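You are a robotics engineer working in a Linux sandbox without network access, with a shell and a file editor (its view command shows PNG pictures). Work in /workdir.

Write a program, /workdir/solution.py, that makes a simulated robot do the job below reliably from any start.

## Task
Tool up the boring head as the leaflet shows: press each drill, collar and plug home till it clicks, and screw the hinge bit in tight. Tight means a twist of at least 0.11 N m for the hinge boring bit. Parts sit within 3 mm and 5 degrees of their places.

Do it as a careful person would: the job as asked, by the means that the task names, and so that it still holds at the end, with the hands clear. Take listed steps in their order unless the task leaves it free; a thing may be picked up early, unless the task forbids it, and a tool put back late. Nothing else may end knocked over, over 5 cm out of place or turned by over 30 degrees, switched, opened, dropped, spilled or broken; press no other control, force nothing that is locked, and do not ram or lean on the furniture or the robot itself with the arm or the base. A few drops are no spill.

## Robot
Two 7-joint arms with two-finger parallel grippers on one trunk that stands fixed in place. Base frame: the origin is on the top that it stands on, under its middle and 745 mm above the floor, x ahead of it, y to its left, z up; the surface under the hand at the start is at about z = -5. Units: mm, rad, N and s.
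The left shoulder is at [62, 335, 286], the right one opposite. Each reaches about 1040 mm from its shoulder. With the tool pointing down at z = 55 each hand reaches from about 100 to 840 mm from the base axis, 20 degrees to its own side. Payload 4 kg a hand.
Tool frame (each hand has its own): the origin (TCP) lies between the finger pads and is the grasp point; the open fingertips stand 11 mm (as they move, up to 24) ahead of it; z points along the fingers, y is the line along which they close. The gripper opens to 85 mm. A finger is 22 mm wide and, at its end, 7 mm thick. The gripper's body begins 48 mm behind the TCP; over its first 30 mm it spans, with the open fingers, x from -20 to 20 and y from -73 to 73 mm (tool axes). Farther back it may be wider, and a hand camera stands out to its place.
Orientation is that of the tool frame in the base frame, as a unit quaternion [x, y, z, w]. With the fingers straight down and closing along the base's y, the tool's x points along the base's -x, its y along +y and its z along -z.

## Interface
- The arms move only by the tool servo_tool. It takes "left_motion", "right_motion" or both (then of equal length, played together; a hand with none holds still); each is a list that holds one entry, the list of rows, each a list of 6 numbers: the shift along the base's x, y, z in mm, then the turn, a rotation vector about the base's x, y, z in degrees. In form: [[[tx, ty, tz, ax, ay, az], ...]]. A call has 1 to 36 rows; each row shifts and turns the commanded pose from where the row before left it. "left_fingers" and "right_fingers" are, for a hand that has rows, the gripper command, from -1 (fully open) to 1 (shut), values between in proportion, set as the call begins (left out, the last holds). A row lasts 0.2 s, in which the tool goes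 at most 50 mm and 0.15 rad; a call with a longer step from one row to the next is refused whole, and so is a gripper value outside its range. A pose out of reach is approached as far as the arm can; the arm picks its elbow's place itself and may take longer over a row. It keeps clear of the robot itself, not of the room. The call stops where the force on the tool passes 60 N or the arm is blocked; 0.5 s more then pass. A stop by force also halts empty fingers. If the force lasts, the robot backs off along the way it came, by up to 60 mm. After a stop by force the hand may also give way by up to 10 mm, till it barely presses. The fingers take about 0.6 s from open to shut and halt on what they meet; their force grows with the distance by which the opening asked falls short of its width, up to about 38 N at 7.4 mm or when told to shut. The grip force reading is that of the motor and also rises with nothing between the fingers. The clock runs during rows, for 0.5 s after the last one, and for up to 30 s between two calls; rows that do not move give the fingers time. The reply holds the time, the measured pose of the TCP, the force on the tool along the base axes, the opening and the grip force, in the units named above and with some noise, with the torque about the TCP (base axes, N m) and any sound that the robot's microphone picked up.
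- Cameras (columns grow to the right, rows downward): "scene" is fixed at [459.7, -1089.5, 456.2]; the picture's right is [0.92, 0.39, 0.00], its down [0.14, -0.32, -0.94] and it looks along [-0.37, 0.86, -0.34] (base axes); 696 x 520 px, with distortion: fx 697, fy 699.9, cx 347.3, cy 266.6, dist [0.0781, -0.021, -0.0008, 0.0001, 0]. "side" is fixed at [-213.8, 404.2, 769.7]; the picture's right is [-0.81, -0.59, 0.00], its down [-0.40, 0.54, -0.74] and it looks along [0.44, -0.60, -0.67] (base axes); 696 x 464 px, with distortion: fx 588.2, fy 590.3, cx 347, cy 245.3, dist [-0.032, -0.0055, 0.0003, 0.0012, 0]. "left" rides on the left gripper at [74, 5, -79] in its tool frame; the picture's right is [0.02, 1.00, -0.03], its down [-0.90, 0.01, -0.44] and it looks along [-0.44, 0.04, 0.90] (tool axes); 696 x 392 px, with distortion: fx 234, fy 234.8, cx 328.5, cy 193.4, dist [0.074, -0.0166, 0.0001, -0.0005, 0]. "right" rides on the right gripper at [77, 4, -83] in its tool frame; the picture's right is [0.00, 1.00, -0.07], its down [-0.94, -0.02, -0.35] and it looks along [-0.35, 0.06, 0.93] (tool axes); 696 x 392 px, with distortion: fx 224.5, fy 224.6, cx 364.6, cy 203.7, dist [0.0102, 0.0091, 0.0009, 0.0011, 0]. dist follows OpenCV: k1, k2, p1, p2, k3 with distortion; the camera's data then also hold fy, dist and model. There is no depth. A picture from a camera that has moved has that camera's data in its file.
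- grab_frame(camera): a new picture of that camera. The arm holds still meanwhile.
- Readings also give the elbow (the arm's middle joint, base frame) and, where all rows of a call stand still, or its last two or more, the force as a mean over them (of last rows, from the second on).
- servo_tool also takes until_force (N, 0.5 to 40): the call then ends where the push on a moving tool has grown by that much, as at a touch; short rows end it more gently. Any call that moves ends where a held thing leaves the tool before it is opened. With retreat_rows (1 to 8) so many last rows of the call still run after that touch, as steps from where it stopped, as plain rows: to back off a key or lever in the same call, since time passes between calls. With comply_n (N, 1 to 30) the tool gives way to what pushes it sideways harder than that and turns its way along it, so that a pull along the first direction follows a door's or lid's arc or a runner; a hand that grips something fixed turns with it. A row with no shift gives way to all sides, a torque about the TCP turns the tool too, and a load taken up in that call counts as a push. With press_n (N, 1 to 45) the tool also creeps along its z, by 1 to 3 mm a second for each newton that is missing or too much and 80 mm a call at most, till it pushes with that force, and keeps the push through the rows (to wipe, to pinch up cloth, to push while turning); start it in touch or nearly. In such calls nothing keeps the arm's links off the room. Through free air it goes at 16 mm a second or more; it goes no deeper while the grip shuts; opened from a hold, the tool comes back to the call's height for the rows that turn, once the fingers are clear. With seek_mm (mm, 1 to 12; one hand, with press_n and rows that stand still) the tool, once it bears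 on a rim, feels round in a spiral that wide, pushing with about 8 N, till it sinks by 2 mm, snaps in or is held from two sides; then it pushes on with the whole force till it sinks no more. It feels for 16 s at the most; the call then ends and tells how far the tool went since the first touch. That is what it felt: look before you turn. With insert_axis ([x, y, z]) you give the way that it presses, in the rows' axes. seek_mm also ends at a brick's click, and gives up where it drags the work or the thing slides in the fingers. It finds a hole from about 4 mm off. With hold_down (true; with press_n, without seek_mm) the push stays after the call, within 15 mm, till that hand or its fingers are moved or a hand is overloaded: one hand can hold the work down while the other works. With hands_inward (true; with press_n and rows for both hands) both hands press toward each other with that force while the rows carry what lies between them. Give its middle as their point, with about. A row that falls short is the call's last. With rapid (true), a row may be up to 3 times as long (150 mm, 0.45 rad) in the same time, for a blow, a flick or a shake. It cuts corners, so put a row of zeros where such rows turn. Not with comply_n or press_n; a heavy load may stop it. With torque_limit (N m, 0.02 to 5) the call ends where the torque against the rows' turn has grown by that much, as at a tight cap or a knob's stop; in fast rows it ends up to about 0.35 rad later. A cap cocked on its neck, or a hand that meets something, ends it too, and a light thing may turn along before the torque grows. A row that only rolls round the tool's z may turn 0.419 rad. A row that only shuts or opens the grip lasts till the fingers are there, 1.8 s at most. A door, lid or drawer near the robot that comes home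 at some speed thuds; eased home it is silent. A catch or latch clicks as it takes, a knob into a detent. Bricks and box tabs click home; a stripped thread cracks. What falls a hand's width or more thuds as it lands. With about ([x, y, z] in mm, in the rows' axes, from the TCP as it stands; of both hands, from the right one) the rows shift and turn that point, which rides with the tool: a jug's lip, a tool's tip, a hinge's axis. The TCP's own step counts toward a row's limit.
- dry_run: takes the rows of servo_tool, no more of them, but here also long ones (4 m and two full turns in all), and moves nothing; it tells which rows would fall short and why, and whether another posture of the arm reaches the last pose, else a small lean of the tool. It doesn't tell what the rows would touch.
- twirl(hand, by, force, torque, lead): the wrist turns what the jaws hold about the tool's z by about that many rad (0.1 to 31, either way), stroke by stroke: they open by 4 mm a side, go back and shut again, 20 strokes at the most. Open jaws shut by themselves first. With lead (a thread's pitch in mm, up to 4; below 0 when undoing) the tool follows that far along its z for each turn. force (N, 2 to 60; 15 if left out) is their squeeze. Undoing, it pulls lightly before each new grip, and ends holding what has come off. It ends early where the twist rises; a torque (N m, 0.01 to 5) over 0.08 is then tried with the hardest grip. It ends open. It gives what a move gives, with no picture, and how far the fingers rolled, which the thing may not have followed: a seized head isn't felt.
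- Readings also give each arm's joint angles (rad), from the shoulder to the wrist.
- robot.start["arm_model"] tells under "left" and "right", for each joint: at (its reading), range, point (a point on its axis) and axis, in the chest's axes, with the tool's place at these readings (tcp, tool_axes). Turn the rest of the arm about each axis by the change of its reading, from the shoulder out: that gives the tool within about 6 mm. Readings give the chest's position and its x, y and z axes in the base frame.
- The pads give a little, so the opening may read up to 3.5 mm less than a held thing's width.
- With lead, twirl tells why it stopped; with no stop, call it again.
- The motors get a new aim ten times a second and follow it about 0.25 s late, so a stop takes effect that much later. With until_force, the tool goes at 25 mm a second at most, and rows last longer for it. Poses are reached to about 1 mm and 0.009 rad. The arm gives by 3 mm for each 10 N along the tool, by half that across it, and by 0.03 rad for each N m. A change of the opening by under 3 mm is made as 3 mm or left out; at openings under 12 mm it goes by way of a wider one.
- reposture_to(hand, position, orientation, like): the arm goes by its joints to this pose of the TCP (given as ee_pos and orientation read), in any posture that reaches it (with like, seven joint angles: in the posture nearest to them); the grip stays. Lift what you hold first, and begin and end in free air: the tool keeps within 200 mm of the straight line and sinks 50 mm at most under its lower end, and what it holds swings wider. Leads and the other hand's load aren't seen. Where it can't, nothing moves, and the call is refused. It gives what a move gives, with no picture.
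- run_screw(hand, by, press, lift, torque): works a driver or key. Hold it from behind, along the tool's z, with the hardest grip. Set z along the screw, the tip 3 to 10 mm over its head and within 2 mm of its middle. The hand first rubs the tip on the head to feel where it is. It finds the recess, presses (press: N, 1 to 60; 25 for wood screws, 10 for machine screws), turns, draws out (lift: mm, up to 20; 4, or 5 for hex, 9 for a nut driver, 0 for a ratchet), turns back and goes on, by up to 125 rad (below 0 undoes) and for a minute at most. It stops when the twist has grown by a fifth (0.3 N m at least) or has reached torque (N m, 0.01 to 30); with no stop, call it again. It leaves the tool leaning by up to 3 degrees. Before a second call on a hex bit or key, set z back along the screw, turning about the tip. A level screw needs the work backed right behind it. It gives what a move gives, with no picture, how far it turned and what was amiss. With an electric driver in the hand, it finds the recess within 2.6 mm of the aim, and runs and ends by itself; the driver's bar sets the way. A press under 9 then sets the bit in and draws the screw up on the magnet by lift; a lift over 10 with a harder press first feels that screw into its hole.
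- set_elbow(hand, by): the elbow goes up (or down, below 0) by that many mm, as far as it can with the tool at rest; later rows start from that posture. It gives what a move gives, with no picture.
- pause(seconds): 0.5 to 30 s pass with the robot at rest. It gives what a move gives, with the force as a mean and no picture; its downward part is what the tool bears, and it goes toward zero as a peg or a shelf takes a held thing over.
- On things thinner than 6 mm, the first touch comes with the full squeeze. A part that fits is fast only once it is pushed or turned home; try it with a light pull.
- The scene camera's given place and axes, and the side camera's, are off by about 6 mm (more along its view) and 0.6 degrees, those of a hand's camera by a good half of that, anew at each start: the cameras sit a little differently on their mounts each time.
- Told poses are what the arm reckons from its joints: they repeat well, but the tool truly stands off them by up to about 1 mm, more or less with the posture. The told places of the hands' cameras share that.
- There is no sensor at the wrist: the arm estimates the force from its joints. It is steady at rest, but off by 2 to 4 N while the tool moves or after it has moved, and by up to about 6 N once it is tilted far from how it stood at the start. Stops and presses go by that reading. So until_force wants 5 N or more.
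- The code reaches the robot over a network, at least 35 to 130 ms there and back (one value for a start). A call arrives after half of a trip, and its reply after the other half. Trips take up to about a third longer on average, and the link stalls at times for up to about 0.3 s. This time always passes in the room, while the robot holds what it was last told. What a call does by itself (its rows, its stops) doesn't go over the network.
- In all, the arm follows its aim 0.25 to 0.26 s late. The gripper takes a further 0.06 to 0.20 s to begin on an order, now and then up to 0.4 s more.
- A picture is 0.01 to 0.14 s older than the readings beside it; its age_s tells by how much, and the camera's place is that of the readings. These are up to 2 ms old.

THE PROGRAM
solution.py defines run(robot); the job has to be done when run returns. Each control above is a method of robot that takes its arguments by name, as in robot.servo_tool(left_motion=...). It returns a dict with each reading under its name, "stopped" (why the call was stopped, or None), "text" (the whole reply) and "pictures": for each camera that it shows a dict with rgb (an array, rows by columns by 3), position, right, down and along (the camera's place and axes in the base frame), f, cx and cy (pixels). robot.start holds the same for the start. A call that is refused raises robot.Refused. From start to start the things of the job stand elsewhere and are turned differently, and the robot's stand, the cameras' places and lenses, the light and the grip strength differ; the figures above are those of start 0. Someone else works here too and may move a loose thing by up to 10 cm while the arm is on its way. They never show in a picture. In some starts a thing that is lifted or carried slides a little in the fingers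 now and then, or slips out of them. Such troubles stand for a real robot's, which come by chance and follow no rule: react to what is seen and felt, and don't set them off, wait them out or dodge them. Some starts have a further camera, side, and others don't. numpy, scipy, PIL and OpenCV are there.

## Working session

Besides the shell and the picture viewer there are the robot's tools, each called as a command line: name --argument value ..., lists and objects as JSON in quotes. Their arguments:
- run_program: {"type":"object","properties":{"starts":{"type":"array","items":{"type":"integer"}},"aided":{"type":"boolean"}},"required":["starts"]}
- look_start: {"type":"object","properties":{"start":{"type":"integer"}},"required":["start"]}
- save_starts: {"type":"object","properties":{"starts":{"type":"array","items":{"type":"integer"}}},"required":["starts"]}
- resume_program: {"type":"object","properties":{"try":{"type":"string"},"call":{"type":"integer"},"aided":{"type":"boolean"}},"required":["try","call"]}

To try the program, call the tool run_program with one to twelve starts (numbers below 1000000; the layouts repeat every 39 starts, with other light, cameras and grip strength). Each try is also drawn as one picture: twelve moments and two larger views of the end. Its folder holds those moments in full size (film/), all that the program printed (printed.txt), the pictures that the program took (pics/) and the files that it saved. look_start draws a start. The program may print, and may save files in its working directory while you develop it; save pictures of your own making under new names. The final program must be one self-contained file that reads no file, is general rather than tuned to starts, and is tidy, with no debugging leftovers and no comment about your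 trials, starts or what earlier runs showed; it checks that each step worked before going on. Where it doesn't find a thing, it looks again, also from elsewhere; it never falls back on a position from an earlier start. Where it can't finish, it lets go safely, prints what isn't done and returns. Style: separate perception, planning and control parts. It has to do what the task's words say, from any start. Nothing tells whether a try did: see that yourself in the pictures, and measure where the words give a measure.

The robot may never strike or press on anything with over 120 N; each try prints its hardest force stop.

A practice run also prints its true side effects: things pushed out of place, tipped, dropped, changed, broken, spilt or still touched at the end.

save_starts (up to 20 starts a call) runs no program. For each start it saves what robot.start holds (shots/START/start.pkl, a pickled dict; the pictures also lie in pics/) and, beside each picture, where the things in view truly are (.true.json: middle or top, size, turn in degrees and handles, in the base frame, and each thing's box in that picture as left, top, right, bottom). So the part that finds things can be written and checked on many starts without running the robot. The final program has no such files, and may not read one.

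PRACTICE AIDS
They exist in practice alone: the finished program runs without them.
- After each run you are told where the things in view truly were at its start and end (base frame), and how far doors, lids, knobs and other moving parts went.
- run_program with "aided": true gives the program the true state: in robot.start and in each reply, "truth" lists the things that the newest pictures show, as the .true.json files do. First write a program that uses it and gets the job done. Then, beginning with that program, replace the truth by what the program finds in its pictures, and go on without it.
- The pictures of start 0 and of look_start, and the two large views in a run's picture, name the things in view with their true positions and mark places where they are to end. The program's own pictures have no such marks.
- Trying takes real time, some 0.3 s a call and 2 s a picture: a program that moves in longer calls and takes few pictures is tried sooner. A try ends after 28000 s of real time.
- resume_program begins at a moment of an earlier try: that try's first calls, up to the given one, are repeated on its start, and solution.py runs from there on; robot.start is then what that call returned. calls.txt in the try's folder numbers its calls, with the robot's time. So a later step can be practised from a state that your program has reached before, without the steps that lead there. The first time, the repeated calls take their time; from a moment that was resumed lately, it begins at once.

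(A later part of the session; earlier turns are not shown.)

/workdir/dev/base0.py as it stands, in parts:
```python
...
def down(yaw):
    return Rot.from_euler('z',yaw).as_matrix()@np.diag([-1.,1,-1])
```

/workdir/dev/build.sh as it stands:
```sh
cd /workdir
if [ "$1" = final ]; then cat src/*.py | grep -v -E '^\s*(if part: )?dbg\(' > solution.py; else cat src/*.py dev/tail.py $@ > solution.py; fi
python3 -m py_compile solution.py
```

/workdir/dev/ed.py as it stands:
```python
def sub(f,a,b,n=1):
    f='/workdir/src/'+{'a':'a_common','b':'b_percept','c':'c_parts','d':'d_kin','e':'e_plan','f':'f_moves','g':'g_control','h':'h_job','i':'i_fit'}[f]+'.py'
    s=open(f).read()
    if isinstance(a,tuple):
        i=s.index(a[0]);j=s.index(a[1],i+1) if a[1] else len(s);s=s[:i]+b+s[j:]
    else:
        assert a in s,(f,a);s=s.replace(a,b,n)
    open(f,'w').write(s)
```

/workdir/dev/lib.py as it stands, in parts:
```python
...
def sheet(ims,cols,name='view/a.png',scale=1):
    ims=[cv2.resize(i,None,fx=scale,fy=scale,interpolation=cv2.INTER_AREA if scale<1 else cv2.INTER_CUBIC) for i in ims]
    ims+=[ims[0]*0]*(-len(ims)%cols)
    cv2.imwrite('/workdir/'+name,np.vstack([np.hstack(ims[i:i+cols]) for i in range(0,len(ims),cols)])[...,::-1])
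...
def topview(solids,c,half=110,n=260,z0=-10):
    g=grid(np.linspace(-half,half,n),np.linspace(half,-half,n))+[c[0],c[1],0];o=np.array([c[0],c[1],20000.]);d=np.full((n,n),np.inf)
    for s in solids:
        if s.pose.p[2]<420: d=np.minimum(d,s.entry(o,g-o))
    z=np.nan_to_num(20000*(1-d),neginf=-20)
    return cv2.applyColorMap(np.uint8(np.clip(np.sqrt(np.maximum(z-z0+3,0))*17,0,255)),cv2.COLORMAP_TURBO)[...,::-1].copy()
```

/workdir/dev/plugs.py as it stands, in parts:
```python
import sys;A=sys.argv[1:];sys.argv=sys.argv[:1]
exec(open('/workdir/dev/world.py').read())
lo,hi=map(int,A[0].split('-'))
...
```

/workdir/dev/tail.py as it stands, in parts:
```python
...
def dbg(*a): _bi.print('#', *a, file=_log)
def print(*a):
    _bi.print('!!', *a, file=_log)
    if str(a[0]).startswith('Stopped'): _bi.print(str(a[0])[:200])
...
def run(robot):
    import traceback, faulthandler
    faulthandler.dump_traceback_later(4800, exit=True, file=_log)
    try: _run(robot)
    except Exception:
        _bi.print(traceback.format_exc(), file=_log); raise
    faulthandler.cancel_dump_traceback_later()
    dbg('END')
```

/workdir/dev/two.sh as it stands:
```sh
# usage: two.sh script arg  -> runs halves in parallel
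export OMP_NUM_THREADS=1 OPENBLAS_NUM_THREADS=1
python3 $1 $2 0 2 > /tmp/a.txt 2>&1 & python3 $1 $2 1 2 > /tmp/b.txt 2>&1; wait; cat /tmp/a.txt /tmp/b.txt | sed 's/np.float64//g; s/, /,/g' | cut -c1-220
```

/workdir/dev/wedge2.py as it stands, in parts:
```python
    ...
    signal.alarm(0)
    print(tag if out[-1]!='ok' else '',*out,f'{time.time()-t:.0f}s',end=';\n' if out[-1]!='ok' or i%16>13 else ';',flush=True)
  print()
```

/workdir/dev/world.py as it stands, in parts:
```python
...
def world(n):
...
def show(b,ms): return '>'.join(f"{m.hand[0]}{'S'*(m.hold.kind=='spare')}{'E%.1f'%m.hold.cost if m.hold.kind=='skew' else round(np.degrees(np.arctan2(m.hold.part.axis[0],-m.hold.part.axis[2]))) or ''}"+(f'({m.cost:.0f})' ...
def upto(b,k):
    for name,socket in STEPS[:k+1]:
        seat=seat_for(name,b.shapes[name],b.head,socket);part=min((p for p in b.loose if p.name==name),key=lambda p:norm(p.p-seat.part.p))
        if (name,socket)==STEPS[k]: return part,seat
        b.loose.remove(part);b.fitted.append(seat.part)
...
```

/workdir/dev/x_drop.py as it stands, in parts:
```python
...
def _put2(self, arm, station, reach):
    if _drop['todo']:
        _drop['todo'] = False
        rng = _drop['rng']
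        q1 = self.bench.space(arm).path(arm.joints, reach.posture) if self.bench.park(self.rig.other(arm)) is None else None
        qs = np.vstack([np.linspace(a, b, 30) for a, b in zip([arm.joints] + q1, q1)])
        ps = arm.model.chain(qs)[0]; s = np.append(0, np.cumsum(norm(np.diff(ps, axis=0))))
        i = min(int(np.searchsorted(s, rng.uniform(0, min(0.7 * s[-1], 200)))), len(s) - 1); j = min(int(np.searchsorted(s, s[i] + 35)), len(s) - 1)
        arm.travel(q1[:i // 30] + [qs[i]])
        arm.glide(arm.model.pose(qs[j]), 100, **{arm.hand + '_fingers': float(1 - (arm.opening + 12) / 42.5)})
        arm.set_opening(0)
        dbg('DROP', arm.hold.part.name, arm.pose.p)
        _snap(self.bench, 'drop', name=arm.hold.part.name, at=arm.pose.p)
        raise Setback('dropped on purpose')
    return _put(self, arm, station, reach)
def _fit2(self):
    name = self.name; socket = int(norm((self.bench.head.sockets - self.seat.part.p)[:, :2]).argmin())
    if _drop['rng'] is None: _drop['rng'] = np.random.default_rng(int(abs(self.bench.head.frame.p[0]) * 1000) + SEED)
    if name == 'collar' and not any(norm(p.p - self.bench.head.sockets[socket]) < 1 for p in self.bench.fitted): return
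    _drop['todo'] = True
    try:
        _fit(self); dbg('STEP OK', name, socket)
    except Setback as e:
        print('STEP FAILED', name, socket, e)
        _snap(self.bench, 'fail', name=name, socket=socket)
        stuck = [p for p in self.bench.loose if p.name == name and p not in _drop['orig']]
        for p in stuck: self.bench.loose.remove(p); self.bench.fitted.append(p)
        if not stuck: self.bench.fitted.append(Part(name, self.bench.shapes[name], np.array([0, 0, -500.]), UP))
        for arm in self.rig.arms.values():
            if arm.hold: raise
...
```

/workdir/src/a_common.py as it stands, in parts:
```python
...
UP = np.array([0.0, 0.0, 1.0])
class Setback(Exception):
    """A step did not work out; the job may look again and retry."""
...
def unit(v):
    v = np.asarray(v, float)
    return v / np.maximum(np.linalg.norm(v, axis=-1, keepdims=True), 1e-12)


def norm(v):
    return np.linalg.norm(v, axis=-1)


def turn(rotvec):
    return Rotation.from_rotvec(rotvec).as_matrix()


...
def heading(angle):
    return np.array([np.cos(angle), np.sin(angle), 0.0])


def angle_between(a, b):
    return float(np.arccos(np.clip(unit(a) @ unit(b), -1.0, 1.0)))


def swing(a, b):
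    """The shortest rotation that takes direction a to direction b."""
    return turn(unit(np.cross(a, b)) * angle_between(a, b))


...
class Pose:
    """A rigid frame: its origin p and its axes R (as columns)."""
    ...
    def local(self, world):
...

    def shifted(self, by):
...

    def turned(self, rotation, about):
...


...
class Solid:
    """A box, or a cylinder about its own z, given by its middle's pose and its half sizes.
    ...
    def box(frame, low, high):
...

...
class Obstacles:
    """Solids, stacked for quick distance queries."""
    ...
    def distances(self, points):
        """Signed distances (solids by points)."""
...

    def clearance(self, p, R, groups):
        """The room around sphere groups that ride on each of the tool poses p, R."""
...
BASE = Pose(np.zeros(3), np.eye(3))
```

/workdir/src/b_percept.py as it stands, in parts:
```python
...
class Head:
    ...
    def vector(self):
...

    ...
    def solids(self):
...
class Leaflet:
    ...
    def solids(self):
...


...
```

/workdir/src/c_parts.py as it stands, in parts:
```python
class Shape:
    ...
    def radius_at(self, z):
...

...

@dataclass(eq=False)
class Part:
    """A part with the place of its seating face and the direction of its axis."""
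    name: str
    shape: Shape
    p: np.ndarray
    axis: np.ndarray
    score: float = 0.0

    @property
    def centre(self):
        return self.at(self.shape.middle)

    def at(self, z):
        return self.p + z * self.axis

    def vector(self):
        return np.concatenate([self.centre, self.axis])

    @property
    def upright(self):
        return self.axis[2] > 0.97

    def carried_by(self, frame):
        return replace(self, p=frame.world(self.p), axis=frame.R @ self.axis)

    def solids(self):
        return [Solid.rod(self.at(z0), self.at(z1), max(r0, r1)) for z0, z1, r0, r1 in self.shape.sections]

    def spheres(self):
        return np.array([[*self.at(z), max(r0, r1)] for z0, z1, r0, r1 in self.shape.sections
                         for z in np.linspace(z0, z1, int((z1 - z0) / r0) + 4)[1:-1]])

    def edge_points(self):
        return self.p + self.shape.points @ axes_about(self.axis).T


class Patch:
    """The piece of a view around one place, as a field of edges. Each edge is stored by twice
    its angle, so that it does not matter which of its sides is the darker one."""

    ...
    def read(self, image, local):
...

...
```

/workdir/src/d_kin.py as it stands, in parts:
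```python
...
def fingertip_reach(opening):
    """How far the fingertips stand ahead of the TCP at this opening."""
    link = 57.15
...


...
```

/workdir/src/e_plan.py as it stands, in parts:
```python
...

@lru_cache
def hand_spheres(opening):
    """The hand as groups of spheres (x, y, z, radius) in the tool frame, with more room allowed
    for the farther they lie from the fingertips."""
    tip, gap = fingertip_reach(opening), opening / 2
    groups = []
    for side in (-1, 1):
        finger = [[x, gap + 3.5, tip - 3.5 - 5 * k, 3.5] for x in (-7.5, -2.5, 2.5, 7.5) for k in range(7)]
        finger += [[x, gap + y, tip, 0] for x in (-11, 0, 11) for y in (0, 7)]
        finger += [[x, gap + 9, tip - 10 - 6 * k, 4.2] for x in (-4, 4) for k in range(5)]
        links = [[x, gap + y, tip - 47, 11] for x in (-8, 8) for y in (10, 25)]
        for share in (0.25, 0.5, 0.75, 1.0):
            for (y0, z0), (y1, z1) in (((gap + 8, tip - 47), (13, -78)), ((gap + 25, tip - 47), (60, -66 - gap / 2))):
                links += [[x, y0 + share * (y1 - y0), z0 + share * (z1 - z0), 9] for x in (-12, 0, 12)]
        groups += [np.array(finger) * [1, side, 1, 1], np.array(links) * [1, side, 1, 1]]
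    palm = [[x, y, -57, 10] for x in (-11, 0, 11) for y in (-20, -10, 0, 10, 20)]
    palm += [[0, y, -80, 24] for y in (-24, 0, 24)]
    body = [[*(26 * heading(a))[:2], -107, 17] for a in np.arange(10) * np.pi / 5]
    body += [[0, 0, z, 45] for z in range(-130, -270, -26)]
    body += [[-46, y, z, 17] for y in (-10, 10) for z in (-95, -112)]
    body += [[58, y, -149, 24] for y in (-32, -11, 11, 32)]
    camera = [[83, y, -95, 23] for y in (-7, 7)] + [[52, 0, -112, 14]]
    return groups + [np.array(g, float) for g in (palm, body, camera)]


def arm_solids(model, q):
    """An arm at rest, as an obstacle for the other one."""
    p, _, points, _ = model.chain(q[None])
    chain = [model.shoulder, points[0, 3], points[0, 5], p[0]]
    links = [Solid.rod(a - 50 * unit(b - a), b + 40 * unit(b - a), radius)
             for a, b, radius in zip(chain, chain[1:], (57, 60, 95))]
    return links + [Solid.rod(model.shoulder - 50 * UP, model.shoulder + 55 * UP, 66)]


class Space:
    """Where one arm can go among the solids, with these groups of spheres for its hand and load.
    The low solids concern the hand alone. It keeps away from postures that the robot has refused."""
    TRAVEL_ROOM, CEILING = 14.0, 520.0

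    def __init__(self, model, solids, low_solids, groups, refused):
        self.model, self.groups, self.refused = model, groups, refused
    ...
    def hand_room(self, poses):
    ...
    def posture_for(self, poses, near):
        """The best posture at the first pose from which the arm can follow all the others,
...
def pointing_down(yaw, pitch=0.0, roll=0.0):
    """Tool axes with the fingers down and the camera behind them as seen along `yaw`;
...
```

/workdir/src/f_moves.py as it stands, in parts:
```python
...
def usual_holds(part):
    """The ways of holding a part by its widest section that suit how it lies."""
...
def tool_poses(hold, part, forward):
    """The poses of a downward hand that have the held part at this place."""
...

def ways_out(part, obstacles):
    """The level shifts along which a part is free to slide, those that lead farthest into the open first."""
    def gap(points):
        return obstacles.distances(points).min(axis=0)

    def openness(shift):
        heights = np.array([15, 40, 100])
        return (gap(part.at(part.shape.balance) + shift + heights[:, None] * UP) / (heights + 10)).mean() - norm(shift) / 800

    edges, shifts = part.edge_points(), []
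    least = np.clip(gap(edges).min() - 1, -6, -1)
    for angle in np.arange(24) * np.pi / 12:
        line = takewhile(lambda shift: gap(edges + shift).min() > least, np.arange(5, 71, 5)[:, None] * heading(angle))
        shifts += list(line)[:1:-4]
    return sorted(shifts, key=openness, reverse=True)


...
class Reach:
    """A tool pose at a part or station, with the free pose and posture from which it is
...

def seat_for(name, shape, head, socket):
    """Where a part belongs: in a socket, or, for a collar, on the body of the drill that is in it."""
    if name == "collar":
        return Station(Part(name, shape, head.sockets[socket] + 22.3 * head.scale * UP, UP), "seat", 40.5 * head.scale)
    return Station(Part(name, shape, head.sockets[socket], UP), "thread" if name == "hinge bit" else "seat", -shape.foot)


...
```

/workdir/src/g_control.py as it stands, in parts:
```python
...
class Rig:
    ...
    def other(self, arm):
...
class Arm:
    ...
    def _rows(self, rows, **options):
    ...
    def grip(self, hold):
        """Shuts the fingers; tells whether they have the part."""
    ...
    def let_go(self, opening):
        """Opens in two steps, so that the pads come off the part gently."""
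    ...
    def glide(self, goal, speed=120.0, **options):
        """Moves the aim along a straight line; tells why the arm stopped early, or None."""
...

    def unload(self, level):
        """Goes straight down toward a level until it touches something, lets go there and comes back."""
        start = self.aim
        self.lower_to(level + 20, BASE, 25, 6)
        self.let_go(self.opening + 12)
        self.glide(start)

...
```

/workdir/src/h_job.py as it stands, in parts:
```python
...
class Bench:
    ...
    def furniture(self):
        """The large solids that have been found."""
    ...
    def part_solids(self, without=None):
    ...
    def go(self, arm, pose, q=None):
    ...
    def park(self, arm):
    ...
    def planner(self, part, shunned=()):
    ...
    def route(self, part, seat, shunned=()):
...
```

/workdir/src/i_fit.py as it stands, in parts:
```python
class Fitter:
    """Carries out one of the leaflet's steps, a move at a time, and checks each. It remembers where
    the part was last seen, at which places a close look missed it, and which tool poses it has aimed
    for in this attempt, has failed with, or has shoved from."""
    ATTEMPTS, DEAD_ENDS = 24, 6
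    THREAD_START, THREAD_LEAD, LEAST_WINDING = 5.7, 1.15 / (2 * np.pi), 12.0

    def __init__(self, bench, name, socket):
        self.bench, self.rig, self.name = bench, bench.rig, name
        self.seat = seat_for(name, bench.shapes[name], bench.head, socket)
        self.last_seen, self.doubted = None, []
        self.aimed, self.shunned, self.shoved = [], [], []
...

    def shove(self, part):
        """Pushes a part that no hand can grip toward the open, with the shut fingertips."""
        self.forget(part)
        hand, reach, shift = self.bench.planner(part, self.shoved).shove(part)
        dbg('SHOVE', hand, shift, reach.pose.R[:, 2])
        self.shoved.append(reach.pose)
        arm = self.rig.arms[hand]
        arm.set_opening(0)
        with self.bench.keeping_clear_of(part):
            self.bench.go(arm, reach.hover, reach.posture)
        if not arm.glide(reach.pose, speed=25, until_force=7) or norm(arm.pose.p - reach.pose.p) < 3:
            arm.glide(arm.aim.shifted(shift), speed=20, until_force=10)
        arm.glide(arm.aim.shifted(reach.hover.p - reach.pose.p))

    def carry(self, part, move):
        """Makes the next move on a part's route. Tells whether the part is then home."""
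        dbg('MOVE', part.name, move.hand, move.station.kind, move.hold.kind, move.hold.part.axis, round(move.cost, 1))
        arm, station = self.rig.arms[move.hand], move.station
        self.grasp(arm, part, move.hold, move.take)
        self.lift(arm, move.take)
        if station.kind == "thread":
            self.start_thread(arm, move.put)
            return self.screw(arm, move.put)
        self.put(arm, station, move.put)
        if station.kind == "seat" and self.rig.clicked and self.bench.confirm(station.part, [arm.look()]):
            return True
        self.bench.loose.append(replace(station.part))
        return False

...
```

View /workdir/view/a.png

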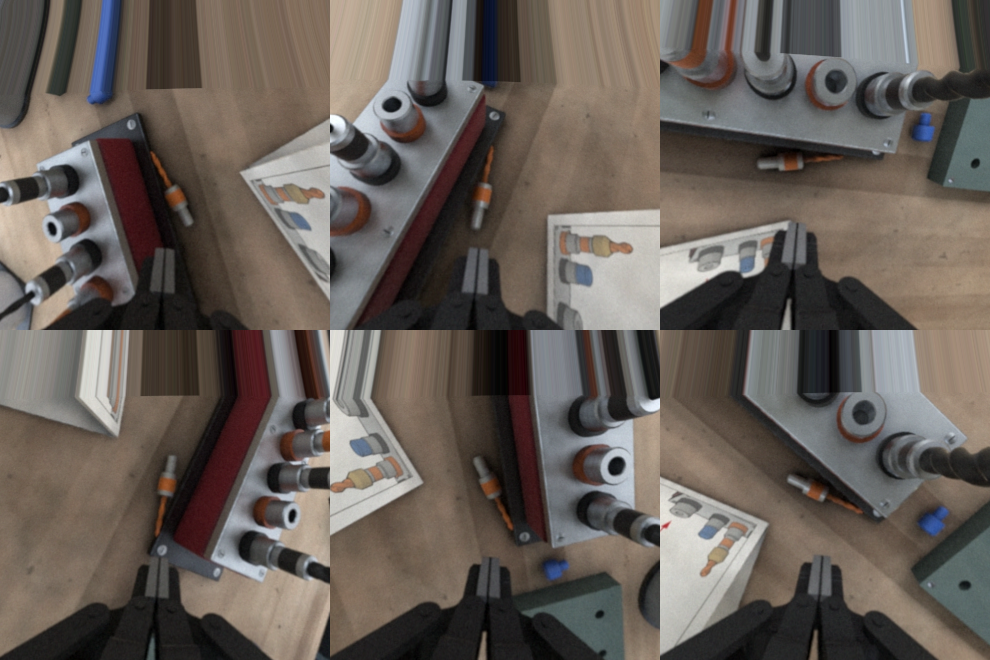

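```bash
cd /workdir && cat dev/x_sub.py dev/x_seat.py; PYTHONPATH=dev python3 - <<'E'
from ed import sub
sub('f',('def ways_out(part, obstacles):','@dataclass(eq=False)\nclass Station'),'''@dataclass(eq=False)
class Shove:
    """A level push on a part at `z` along its axis. A push at one end also turns the part about
    the other one; `lever` is the distance between the two."""
    part: Part
    z: float
    lever: float
    shift: np.ndarray

    @property
    def contact(self):
        return self.part.at(self.z)

    @property
    def sine(self):
        return np.cross(self.part.axis, self.shift)[2] / self.lever

    @property
    def motion(self):
        return BASE.turned(turn(np.arcsin(self.sine) * UP), self.contact).shifted(self.shift)

    def is_like(self, other):
        return norm(self.contact - other.contact) < 12 and angle_between(self.shift, other.shift) < 0.6

    def starts(self):
        """Poses of a shut hand with its fingertips just behind the place to be pushed; the best first."""
        way = unit(self.shift)
        frame = Pose(self.contact, np.column_stack([way, np.cross(UP, way), UP]))
        ahead, across, height = frame.local(self.part.edge_points()).T
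        levels = [level for level in height.min() + [3, 8] if level < self.part.shape.radius_at(self.z) / 2 - 1.5]
        fingers, options = np.vstack(hand_spheres(0)[:4]), []
        leans = [UP] + [UP + lean * heading(a) for lean in (0.2, 0.45, 0.8) for a in np.arange(8) * np.pi / 4]
        for lean, eighths in product(leans, range(8)):
            R = swing(UP, lean) @ pointing_down(eighths * np.pi / 4)
            front, side, under = (fingers[:, :3] @ R.T + fingers[:, 3:] * [1, 0, -1]).T
            raised = under - under.min()
            tips = np.array([front[raised < np.ptp(height)].max(), side[raised < 4].mean(), under.min()])
            for aside, level in product((0, -4, 4), levels):
                rear = ahead[np.abs(across - aside) < 13].min()
                cost = angle_between(lean, UP) + abs(aside) / 12 + level / 6 + eighths % 2 / 2
                options.append((cost, Pose(frame.world([rear - 3, aside, level] - tips), frame.R @ R)))
        return [pose for _, pose in sorted(options, key=lambda option: option[0])]


def shoves_for(part, obstacles):
    """The pushes that a part is free to follow."""
    def gap(motion):
        return obstacles.distances(motion.world(part.edge_points())).min()

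    shape, shoves = part.shape, []
    least, length = np.clip(gap(BASE) - 1.5, -6, -1.5), shape.top - shape.foot - 4
    for (z, lever), angle in product(((shape.foot + 4, -length), (shape.balance, np.inf), (shape.top - 4, length)),
                                     np.arange(24) * np.pi / 12):
        lengthwise = heading(angle) @ part.axis
        if abs(lengthwise) < 0.65 if lever == np.inf else np.sign(lever) * lengthwise < 0.15:
            line = (Shove(part, z, lever, distance * heading(angle)) for distance in range(5, 71, 5))
            shoves += list(takewhile(lambda shove: abs(shove.sine) < 0.8 and gap(shove.motion) > least, line))[:1:-4]
    return shoves


def prospects(part, motions, obstacles):
    """How well a part lies after each of these motions: by the share of its holds that a hand has
    room for, and by how far it is out in the open."""
    shifts, turns = np.array([m.p for m in motions]), np.array([m.R for m in motions])
    grips = [(hold, pose) for hold in usual_holds(part) for pose in tool_poses(hold, part, heading(0))[::2]]
    fits = [obstacles.clearance(shifts + turns @ pose.p + UP, turns @ pose.R, hand_spheres(hold.width + 9)) > 1.5
            for hold, pose in grips[::len(grips) // 100 + 1]]
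    over = shifts + turns @ part.at(part.shape.balance)
    room = [obstacles.distances(over + height * UP).min(axis=0) / (height + 10) for height in (15, 40, 100)]
    return np.sqrt(np.mean(fits, axis=0)) + np.mean(room, axis=0)


''')
sub('f',('    def shove(self, part):','def seat_for('),'''    def shove(self, part, tried):
        """A hand, its reach behind a part, and the shove that is likeliest to leave room for a grip."""
        obstacles, own, shut = self.spaces["left"][0].obstacles, Obstacles(part.solids()), hand_spheres(0)
        shoves = shoves_for(part, obstacles)
        merits = prospects(part, [shove.motion for shove in shoves], obstacles) if shoves else []
        costs = [norm(shove.shift) / 800 + 0.4 * sum(map(shove.is_like, tried)) - merit for shove, merit in zip(shoves, merits)]
        for shove in (shoves[i] for i in np.argsort(costs)):
            poses, shift = shove.starts(), shove.shift
            for hand, (space, near) in self.spaces.items() if poses else ():
                p, R = np.array([pose.p for pose in poses]), np.array([pose.R for pose in poses])
                for share, back in [(k / 8, 0) for k in range(9)] + list(product((0, 1), (15, 30, 50))):
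                    at = p + share * shift - back * R[:, :, 2]
                    keep = space.obstacles.clearance(at, R, shut) > 2 + back / 12
                    keep[keep] = share > 0 or own.clearance(at[keep], R[keep], shut) > 1
                    p, R = p[keep], R[keep]
                for pose in islice(filter(space.model.in_range, map(Pose, p, R)), 25):
                    hover = pose.shifted(-50 * pose.R[:, 2])
                    posture, effort = space.posture_for([hover, pose, pose.shifted(shift), hover.shifted(shift)], near)
                    if posture is not None:
                        return hand, Reach(pose, hover, posture, 0.0, effort), shove
        raise Setback(f"no hand can get at the {part.name}")


''')
sub('i',('        hand, reach, shift = self.bench.planner(part, self.shoved)','        arm = self.rig.arms[hand]'),'''        hand, reach, shove = self.bench.planner(part).shove(part, self.shoved)
        dbg('SHOVE', hand, round(shove.z), shove.shift, reach.pose.R[:, 2], '->', part.carried_by(shove.motion).vector())
        self.shoved.append(shove)
''')
sub('i','arm.aim.shifted(shift), speed=20','arm.aim.shifted(shove.shift), speed=20')
sub('i','''at which places a close look missed it, and which tool poses it has aimed
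    for in this attempt, has failed with, or has shoved from."""''','''at which places a close look missed it, which tool poses it has aimed
    for in this attempt or has failed with, and how it has shoved the part."""''')
E
sh dev/build.sh
cat > dev/foot.py <<'E'
"""parts resting against the leaflet's foot, the head's plate or a tray"""
import sys;A=sys.argv[1:];sys.argv=sys.argv[:1]
exec(open('/workdir/dev/world.py').read())
import signal
class TO(Exception): pass
def hh(*a): raise TO()
signal.signal(signal.SIGALRM,hh)
def fcase(i):
    rng=np.random.default_rng(i);n=int(rng.integers(39));n=n if n not in(26,10) else 3
    if i in(100,101): n=17
    b=world(n)
    k=[3,7,9,11,5,6][i//2%6] if i<100 else [4,5,6,3,5,7,9,11][(i-100)//2%8];p,seat=upto(b,k);sh=p.shape;H=b.head;L=b.leaflet
    if i<100: F=Pose(L.frame.p,L.frame.R@turn([-L.SLOPE,0,0]));w=200*L.scale
    else: F=Pose(H.frame.world(np.array([0,49,-86])*H.scale),H.frame.R@turn(np.pi*UP));w=199*H.scale
    yaw=np.arctan2(F.R[1,0],F.R[0,0])
    a=yaw+rng.choice([0,np.pi])+rng.normal()*(0.2 if i%4<2 or i>99 else 0.7);u=rng.uniform(-w,w)*0.95
    if i in(100,101): a=yaw-(0.21,0.27)[i-100];u=(113,133)[i-100]
    ax=np.cos(sh.lying_slope)*heading(a)+np.sin(sh.lying_slope)*UP
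    p.axis=ax;p.p=np.append(F.world([u,-60,0])[:2],H.bench_z+sh.height(sh.lying_slope,sh.middle))-sh.middle*ax
    T=Obstacles([Solid.box(F,[-w,0,-8],[w,30,0]),H.solids()[1]])
    while T.distances(p.edge_points()).min()>0.1 and (i not in(100,101) or H.frame.local(p.centre)[1]>(56.7,58.4)[i-100]): p.p=p.p+0.3*F.R[:,1]
    return b,p,seat,F,f'{i} L{n} {p.name[-6:]} u{u:.0f} a{(np.degrees(a-yaw)+90)%360-90:.0f} v{H.frame.local(p.centre)[1]:.0f}'
if A and A[0]!='x':
  lo,hi=map(int,A[0].split('-'))
  for i in range(lo+int(A[1]),hi,2):
    b,p,seat,F,tag=fcase(i);out=[];t=time.time();sv=[];signal.alarm(90)
    try:
      for k in range(6):
        try: out.append(show(b,b.route(p,seat)));break
        except Setback: pass
        try: h,r,s=b.planner(p).shove(p,sv)
        except Setback: out.append('NONE');break
        out.append(f'{h[0]}z{s.z:.0f}{(s.shift@F.R)[:2].round().astype(int).tolist()}');m=p.carried_by(s.motion);sv.append(replace(s,part=replace(p)));p.p,p.axis=m.p,m.axis
      else: out.append('STUCK')
    except TO: out.append('TIMEOUT')
    signal.alarm(0)
    if len(out)>1 or out[0].isupper(): print(tag,*out,f'{time.time()-t:.0f}s',flush=True)
E
time timeout 570 sh dev/two.sh dev/foot.py 100-132
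```

```text
def screw(self, arm, seated, station, reach=None):
    arm.glide(seated.shifted((station.depth + 4) * UP), speed=60)
    arm.glide(seated.shifted(-3 * UP), speed=8, until_force=6)
    dbg('touch', arm.height_over(seated))
    _state['verbose'] = True
    for k in range(14):
        start = arm.aim
        stopped = arm.circle(station.part.p, -2.0, press_n=5, insert_axis=[0, 0, -1], torque_limit=0.2)
        dbg('stroke', k, arm.height_over(seated))
        arm.rest(3)
        arm.ease_off()
        if k in (0, 1): arm.look()
        arm.set_opening(45)
        if k in (0, 1): arm.look()
        if stopped: break
        arm.circle(station.part.p, 2.0)
        arm.set_opening(0)
    _state['verbose'] = False
    return True
Fitter.screw = screw
def run(robot):
    bench = Bench(Rig(robot))
    bench.survey()
    fitter = Fitter(bench)
    for k in (0, 1, 7, 9, 11):
        fitter.fit(*STEPS[k])

# ---- practice: leave parts unpressed in their seats, to exercise push_home and the in-seat recovery ----
_press, _screw, _fit = Arm.press_home, Fitter.screw, Fitter.fit
_x = {'k': 0}
def _press2(self, seated):
    if self.hold and _x['todo']:
        _x['todo'] -= 1
        self.lower_to(3, seated, 25, 6)
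        return True
    return _press(self, seated)
def _screw2(self, arm, reach):
    if _x.pop('todo', None):
        arm.lower_to(0, reach.pose, 8, 6)
        arm.let_go(reach.opening); arm.glide(reach.hover)
        raise Setback('left on purpose')
    return _screw(self, arm, reach)
def _fit2(self):
    _x['k'] += 1; _x['todo'] = 1 + ((_x['k'] + int(abs(self.bench.head.frame.p[0]) * 1000)) % 3 > 0)
    _fit(self); dbg('STEP OK', self.name)
Arm.press_home, Fitter.screw, Fitter.fit = _press2, _screw2, _fit2
100 L17  drill u113 a-12 v56 NONE 31s
102 L17  drill u115 a25 v62 lz-13[20,-15] l-90>r53>r 16s
104 L27  drill u-99 a186 v53 lz-13[-69,-11] rS-90>r-53>r 30s
106 L21  drill u-137 a184 v55 rz56[24,-7] lS90(19)>r-53>r 25s
108 L0  drill u-136 a181 v52 rz-13[-67,-22] r-53>r-20 14s
114 L6 ge bit u-24 a182 v56 lz-4[-69,-12] lE2.3>l-53>r-10~120 40s
118 L15  drill u-81 a186 v55 rz-13[-29,-7] lz-13[-18,-9] rS-90>r53>r 34s
120 L12  drill u-89 a191 v56 NONE 24s
122 L33  drill u-44 a175 v52 rz-13[-27,-13] rS-90>r53>r 24s
119 L16  drill u112 a201 v61 lz53[-7,13] lz-13[-17,10] lz53[15,0] TIMEOUT 90s
121 L3  drill u118 a173 v53 lz56[70,0] r-110>r-53>r 20s
123 L0  drill u-99 a176 v52 rz-13[-48,-15] lz-13[-11,-54] r110>r53>r10 33s
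131 L18 ge bit u12 a194 v57 lz-5[-50,-3] rS22>r38>r-10~150 43s
real	4m43.657s
user	8m21.683s
sys	0m16.260s
```

```bash
cd /workdir && export OMP_NUM_THREADS=1; cat > dev/t.py <<'E'
import sys;I=int(sys.argv[1]);sys.argv=[sys.argv[0],'x']
exec(open('/workdir/dev/foot.py').read())
b,p,seat,F,tag=fcase(I);H=b.head;print(tag,H.frame.local(p.centre),p.axis@H.frame.R,'leaf',H.frame.local(b.leaflet.frame.world([[-200,0,0],[200,0,0]])).round().tolist())
pl=b.planner(p);O=pl.spaces['left'][0].obstacles;shut=hand_spheres(0);own=Obstacles(p.solids())
S=shoves_for(p,O);M=prospects(p,[s.motion for s in S],O)
for i in np.argsort(-M)[:int(os.environ.get('N',14))]:
    s=S[i];ps=s.starts();P=np.array([q.p for q in ps]);R=np.array([q.R for q in ps]);out=[]
    r=np.array([O.clearance(P+sh*s.shift-bk*R[:,:,2],R,shut)-bk/12 for sh,bk in[(0,0),(.5,0),(1,0),(0,15),(0,30),(0,50),(1,15),(1,30),(1,50)]]+[own.clearance(P,R,shut)+1])
    j=r.min(0).argmax();k=r[:,j].argmin();g=np.argmin([O.clearance(P[j][None],R[j][None],[g])[0] for g in shut])
    print('z%.0f'%s.z,(s.shift@H.frame.R)[:2].round(),'%.2f'%M[i],len(ps),(r.min(0)>2).sum(),'best %.1f'%r[k,j],k,'g',g,'start %.1f'%r[0].max())
sol=b.furniture()+b.part_solids()
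sheet([topview(sol,p.centre,160,400,H.bench_z)],1)
E
python3 dev/t.py 100
```

```text
100 L17  drill u113 a-12 v56 [-113.     56.48  -78.81] [-0.98  0.21  0.  ] leaf [[-106.0, 109.0, -80.0], [272.0, 240.0, -80.0]]
z9 [54. 44.] 1.24 1200 0 best -11.6 0 g 1 start -10.3
z-13 [-44.  54.] 1.17 1200 0 best -10.7 0 g 3 start -10.7
z54 [ 6. 55.] 1.08 600 0 best -0.7 0 g 0 start -0.7
z9 [39. 31.] 1.07 1200 0 best -10.7 0 g 1 start -10.3
z-13 [-22.  50.] 1.06 1200 0 best -15.3 0 g 3 start -13.0
z-13 [-57.  41.] 1.03 1200 0 best -10.7 0 g 3 start -7.7
z-13 [-65.  25.] 1.01 1200 0 best -6.4 0 g 0 start -2.5
z-13 [-31.  39.] 0.92 1200 0 best -10.7 0 g 3 start -10.7
z-13 [-40.  29.] 0.90 1200 0 best -9.0 0 g 3 start -7.7
z-13 [-70.   7.] 0.88 1200 0 best 1.7 0 g 2 start 3.2
z54 [32. 44.] 0.84 600 0 best -0.1 1 g 2 start 2.4
z54 [ 4. 35.] 0.83 600 0 best -0.7 0 g 0 start -0.7
z9 [21. 28.] 0.82 1200 0 best -10.7 0 g 1 start -9.8
z9 [11. 28.] 0.80 1200 0 best -11.8 0 g 0 start -11.8
```

```bash
cd /workdir && PYTHONPATH=dev python3 - <<'E'
from ed import sub
sub('f',('@dataclass(eq=False)\nclass Shove','def prospects('),'''@lru_cache
def shut_hand_attitudes():
    """Axes of a hand that points more or less down, the likelier ones first, and for each how far
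    the spheres of the shut fingers reach along x, lie along y, and reach down."""
    leans = [UP] + [UP + lean * heading(a) for lean in (0.1, 0.22, 0.45, 0.75, 1.1) for a in np.arange(12) * np.pi / 6]
    options = sorted(product(leans, range(8)), key=lambda option: angle_between(option[0], UP) + option[1] % 2 / 2)
    R = np.array([swing(UP, lean) @ pointing_down(eighths * np.pi / 4) for lean, eighths in options])
    fingers = np.vstack(hand_spheres(0)[:4])
    return R, *np.moveaxis(fingers[:, :3] @ R.transpose(0, 2, 1) + fingers[:, 3:] * [1, 0, -1], -1, 0)


@dataclass(eq=False)
class Shove:
    """A level push with the shut fingertips on a part, at `z` along its axis. A push at one end also
    turns the part about the other one; `lever` is the distance between the two. In a `rolling`
    shove the fingertips stand on the part and go twice as far as it does."""
    part: Part
    z: float
    shift: np.ndarray
    lever: float = np.inf
    rolling: bool = False

    @property
    def contact(self):
        return self.part.at(self.z)

    @property
    def stroke(self):
        return 2 * self.shift if self.rolling else self.shift + 3 * unit(self.shift)

    @property
    def sine(self):
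        return np.cross(self.part.axis, self.shift)[2] / self.lever

    @property
    def motion(self):
        return BASE.turned(turn(np.arcsin(self.sine) * UP), self.contact).shifted(self.shift)

    def is_like(self, other):
        return self.rolling == other.rolling and norm(self.contact - other.contact) < 6 and angle_between(self.shift, other.shift) < 0.6

    def starts(self):
        """The places and axes of the tool from which the stroke can begin."""
        way, radius = unit(self.shift), self.part.shape.radius_at(self.z)
        frame = Pose(self.contact, np.column_stack([way, np.cross(UP, way), UP]))
        ahead, across, height = frame.local(self.part.edge_points()).T
        R, front, side, under = shut_hand_attitudes()
        raised = under - under.min(axis=1, keepdims=True)
        if self.rolling:
            R = R[np.abs(R[:, 0, 0]) > 0.97]
            tips = fingertip_reach(0) * R[:, :, 2] - np.clip(50 * R[:, 2:, 1], -7, 7) * R[:, :, 1]
            places = [[9 - norm(self.shift), 0, radius]]
        else:
            tips = np.column_stack([front.max(axis=1, where=raised < np.ptp(height), initial=-99),
                                    side.mean(axis=1, where=raised < 4), under.min(axis=1)])
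            places = [[ahead[np.abs(across - aside) < 13].min() - 3, aside, level]
                      for level in height.min() + [3, 8] for aside in (0, -5, 5) if level < radius / 2 - 1.5]
        places = np.reshape(places, (-1, 3))
        return frame.world((places - tips[:, None]).reshape(-1, 3)), np.repeat(frame.R @ R, len(places), axis=0)


def shoves_for(part, obstacles):
    """The shoves that a part is free to follow."""
    def gap(motion):
        return obstacles.distances(motion.world(part.edge_points())).min()

    def free(shove):
        return abs(shove.sine) < 0.8 and gap(shove.motion) > least

    shape, shoves = part.shape, []
    least, length = np.clip(gap(BASE) - 1.5, -6, -1.5), shape.top - shape.foot - 4
    for (z, lever), angle in product(((shape.foot + 4, -length), (shape.balance, np.inf), (shape.top - 4, length)),
                                     np.arange(24) * np.pi / 12):
        lengthwise = heading(angle) @ part.axis
        if abs(lengthwise) < 0.65 if lever == np.inf else np.sign(lever) * lengthwise < 0.15:
            shoves += list(takewhile(free, (Shove(part, z, d * heading(angle), lever) for d in range(5, 71, 5))))[:1:-4]
    if abs(part.axis[2]) < 0.15:
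        belly = shape.sections[shape.sections[:, 2].argmax(), :2].mean()
        shoves += filter(free, (Shove(part, belly, d * unit(np.cross(part.axis, UP)), rolling=True) for d in (-16, -11, -7, 7, 11, 16)))
    return shoves


''')
sub('f',('    def shove(self, part, tried):','def seat_for('),'''    def _stroke_reach(self, hand, shove):
        """A hand's way to the start of a shove, with room for the stroke and for drawing back at both its ends."""
        space, near = self.spaces[hand]
        own, shut, (p, R) = Obstacles(shove.part.solids()), hand_spheres(0), shove.starts()
        checks = [(space.obstacles, k / 8, 0) for k in (0, 8, 4, 2, 6, 1, 3, 5, 7)] + [(own, 0, 3), (own, 0, 15)]
        for obstacles, share, back in checks + list(product([space.obstacles], (0, 1), (13, 26, 40))):
            keep = obstacles.clearance(p + share * shove.stroke - back * R[:, :, 2], R, shut) > 1 + back / 10
            p, R = p[keep], R[keep]
        for pose in islice(filter(space.model.in_range, map(Pose, p, R)), 0, None, len(p) // 20 + 1):
            hover = pose.shifted(-40 * pose.R[:, 2])
            posture, effort = space.posture_for([hover, pose, pose.shifted(shove.stroke), hover.shifted(shove.stroke)], near)
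            if posture is not None:
                return Reach(pose, hover, posture, 0.0, effort)
        return None

    def shove(self, part, tried):
        """A hand, its reach, and the shove that is likeliest to leave room for gripping a part."""
        obstacles = self.spaces["left"][0].obstacles
        shoves = shoves_for(part, obstacles)
        merits = prospects(part, [shove.motion for shove in shoves], obstacles) if shoves else []
        costs = [norm(shove.shift) / 800 + 0.4 * sum(map(shove.is_like, tried)) - merit for shove, merit in zip(shoves, merits)]
        for i, hand in product(np.argsort(costs), self.spaces):
            reach = self._stroke_reach(hand, shoves[i])
            if reach:
                return hand, reach, shoves[i]
        raise Setback(f"no hand can get at the {part.name}")


''')
sub('i',('        if not arm.glide(reach.pose, speed=25, until_force=7) or','    def carry('),'''        if not arm.glide(reach.pose, speed=25, until_force=7) or norm(arm.pose.p - reach.pose.p) < 4:
            arm.sweep(shove.stroke, pressing=shove.rolling)
        arm.glide(arm.aim.shifted(reach.hover.p - reach.pose.p))

''')
sub('i',"dbg('SHOVE', hand, round(shove.z),","dbg('SHOVE', hand, 'roll' * shove.rolling, round(shove.z),")
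sub('g','''    def unload(self, level):''','''    def sweep(self, stroke, pressing):
        """Makes a level stroke that either bears down lightly or ends at a firm touch."""
        if not pressing:
            self.glide(self.aim.shifted(stroke), speed=20, until_force=10)
            return
        rows = np.outer([0] * 4 + [1] * 12 + [0], [*stroke / 12, 0, 0, 0])
        self._rows(rows, press_n=8, insert_axis=[0, 0, -1])
        self.aim = self.pose

    def unload(self, level):''')
E
sh dev/build.sh; sed -i "s/{h\[0\]}z{s.z:.0f}/{h[0]}{\"R\" if s.rolling else \"z\"}{s.z:.0f}/" dev/foot.py; time timeout 570 sh dev/two.sh dev/foot.py 100-132
```

```text
100 L17  drill u113 a-12 v56 rz54[-32,-44] lE4.1>r53>r 22s
102 L17  drill u115 a25 v62 lz-13[20,-15] l-90>r53>r 18s
104 L27  drill u-99 a186 v53 lR9[2,-16] rS-90>r-53>r 33s
106 L21  drill u-137 a184 v55 lz-13[-63,-16] r70>r-53>r 21s
108 L0  drill u-136 a181 v52 rz-13[-67,-22] r-53>r-20 19s
114 L6 ge bit u-24 a182 v56 rz33[66,-24] r-45>r-10~120 38s
118 L15  drill u-81 a186 v55 lR10[2,-16] rS90>r53>r 35s
120 L12  drill u-89 a191 v56 lR10[2,-11] lz55[28,-35] r-70>l53>l 32s
122 L33  drill u-44 a175 v52 lz-13[-63,-30] l130>r53>r 22s
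119 L16  drill u112 a201 v61 lR9[6,-15] lz9[24,-44] l-53>r 47s
121 L3  drill u118 a173 v53 lz56[70,0] r-110>r-53>r 29s
123 L0  drill u-99 a176 v52 lR9[-1,-16] rS90>r53>r10 29s
131 L18 ge bit u12 a194 v57 rz34[45,-22] r-45>r-10~150 42s
real	4m37.302s
user	7m20.277s
sys	0m26.640s
```

```bash
cd /workdir && cat > dev/x_wedge.py <<'E'

# ---- practice: leave parts between the head and the leaflet and push them into corners, to exercise the shoves ----
_bring, _fit = Fitter.bring, Fitter.fit
_w = {'todo': False, 'k': -1, 'push': 0, 'rng': None}
def _bring2(self, arm, station, reach):
    if _w['todo']:
        _w['todo'] = False; rng = _w['rng']; b = self.bench; H = b.head
        b.park(self.rig.other(arm)); space = b.space(arm)
        for _ in range(600):
            R = pointing_down(rng.uniform(0, 6.3), rng.uniform(-0.5, 0.5), rng.uniform(-0.4, 0.4))
            if abs((R @ arm.hold.part.axis)[2]) > (0.8 if self.name == 'collar' else 0.93): R = pointing_down(rng.uniform(0, 6.3), rng.choice([-0.9, 0.9]) if self.name == 'collar' else 0.45)
            low = (arm.hold.part.edge_points() @ R.T); low = low[low[:, 2].argmin()]
            spot = H.frame.world([rng.uniform(-150, 150), rng.uniform(65, 130), 0]); spot[2] = H.bench_z + 4
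            pose = Pose(spot - low, R); hover = pose.shifted(50 * UP)
            if space.obstacles.clearance(np.array([pose.p, hover.p]), np.array([R, R]), hand_spheres(arm.hold.width + 20)).min() < 4 or space.hand_room([pose])[0] < 0.5 or space.hand_room([hover])[0] < 8: continue
            q, _ = space.posture_for([hover, pose], arm.joints)
            if q is None: continue
            b.go(arm, hover, q); arm.glide(pose, speed=25, until_force=8); arm.let_go(arm.hold.width + 20); arm.glide(hover)
            self.last_seen = spot; _w['push'] = 3
            dbg('DROP', self.name, spot)
            raise Setback('dropped on purpose')
    return _bring(self, arm, station, reach)
_advance, _prospects = Fitter.advance, prospects
def _advance2(self, part, in_seat):
    global prospects
    if _w['push']:
        _w['push'] -= 1
        try: self.bench.route(part, self.seat, self.shunned)
        except Setback: _w['push'] = 0
        else:
            prospects = lambda *a: -_prospects(*a)
            dbg('WEDGING')
            try: self.shove(part)
            finally: prospects = _prospects; self.shoved = []
            return False
    return _advance(self, part, in_seat)
def _fit2(self):
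    _w['k'] += 1; _w['push'] = 0
    if _w['rng'] is None: _w['rng'] = np.random.default_rng(int(abs(self.bench.head.frame.p[0]) * 1000))
    _w['todo'] = _w['k'] in (3, 4, 5, 8, 10, 11)
    try:
        _fit(self); dbg('STEP OK', self.name)
    except Setback as e:
        print('STEP FAILED', self.name, e)
        stuck = [p for p in self.bench.loose if p.name == self.name and not p.upright]
        for p in stuck: self.bench.loose.remove(p); self.bench.fitted.append(p)
        if not stuck: self.bench.fitted.append(Part(self.name, self.bench.shapes[self.name], np.array([0, 0, -500.]), UP))
        for arm in self.rig.arms.values():
            if arm.hold: raise
Fitter.bring, Fitter.fit, Fitter.advance = _bring2, _fit2, _advance2
E
sed -i 's/dump_traceback_later(4800/dump_traceback_later(4500/' dev/tail.py; sh dev/build.sh dev/x_wedge.py
```

```text
(no output)
```

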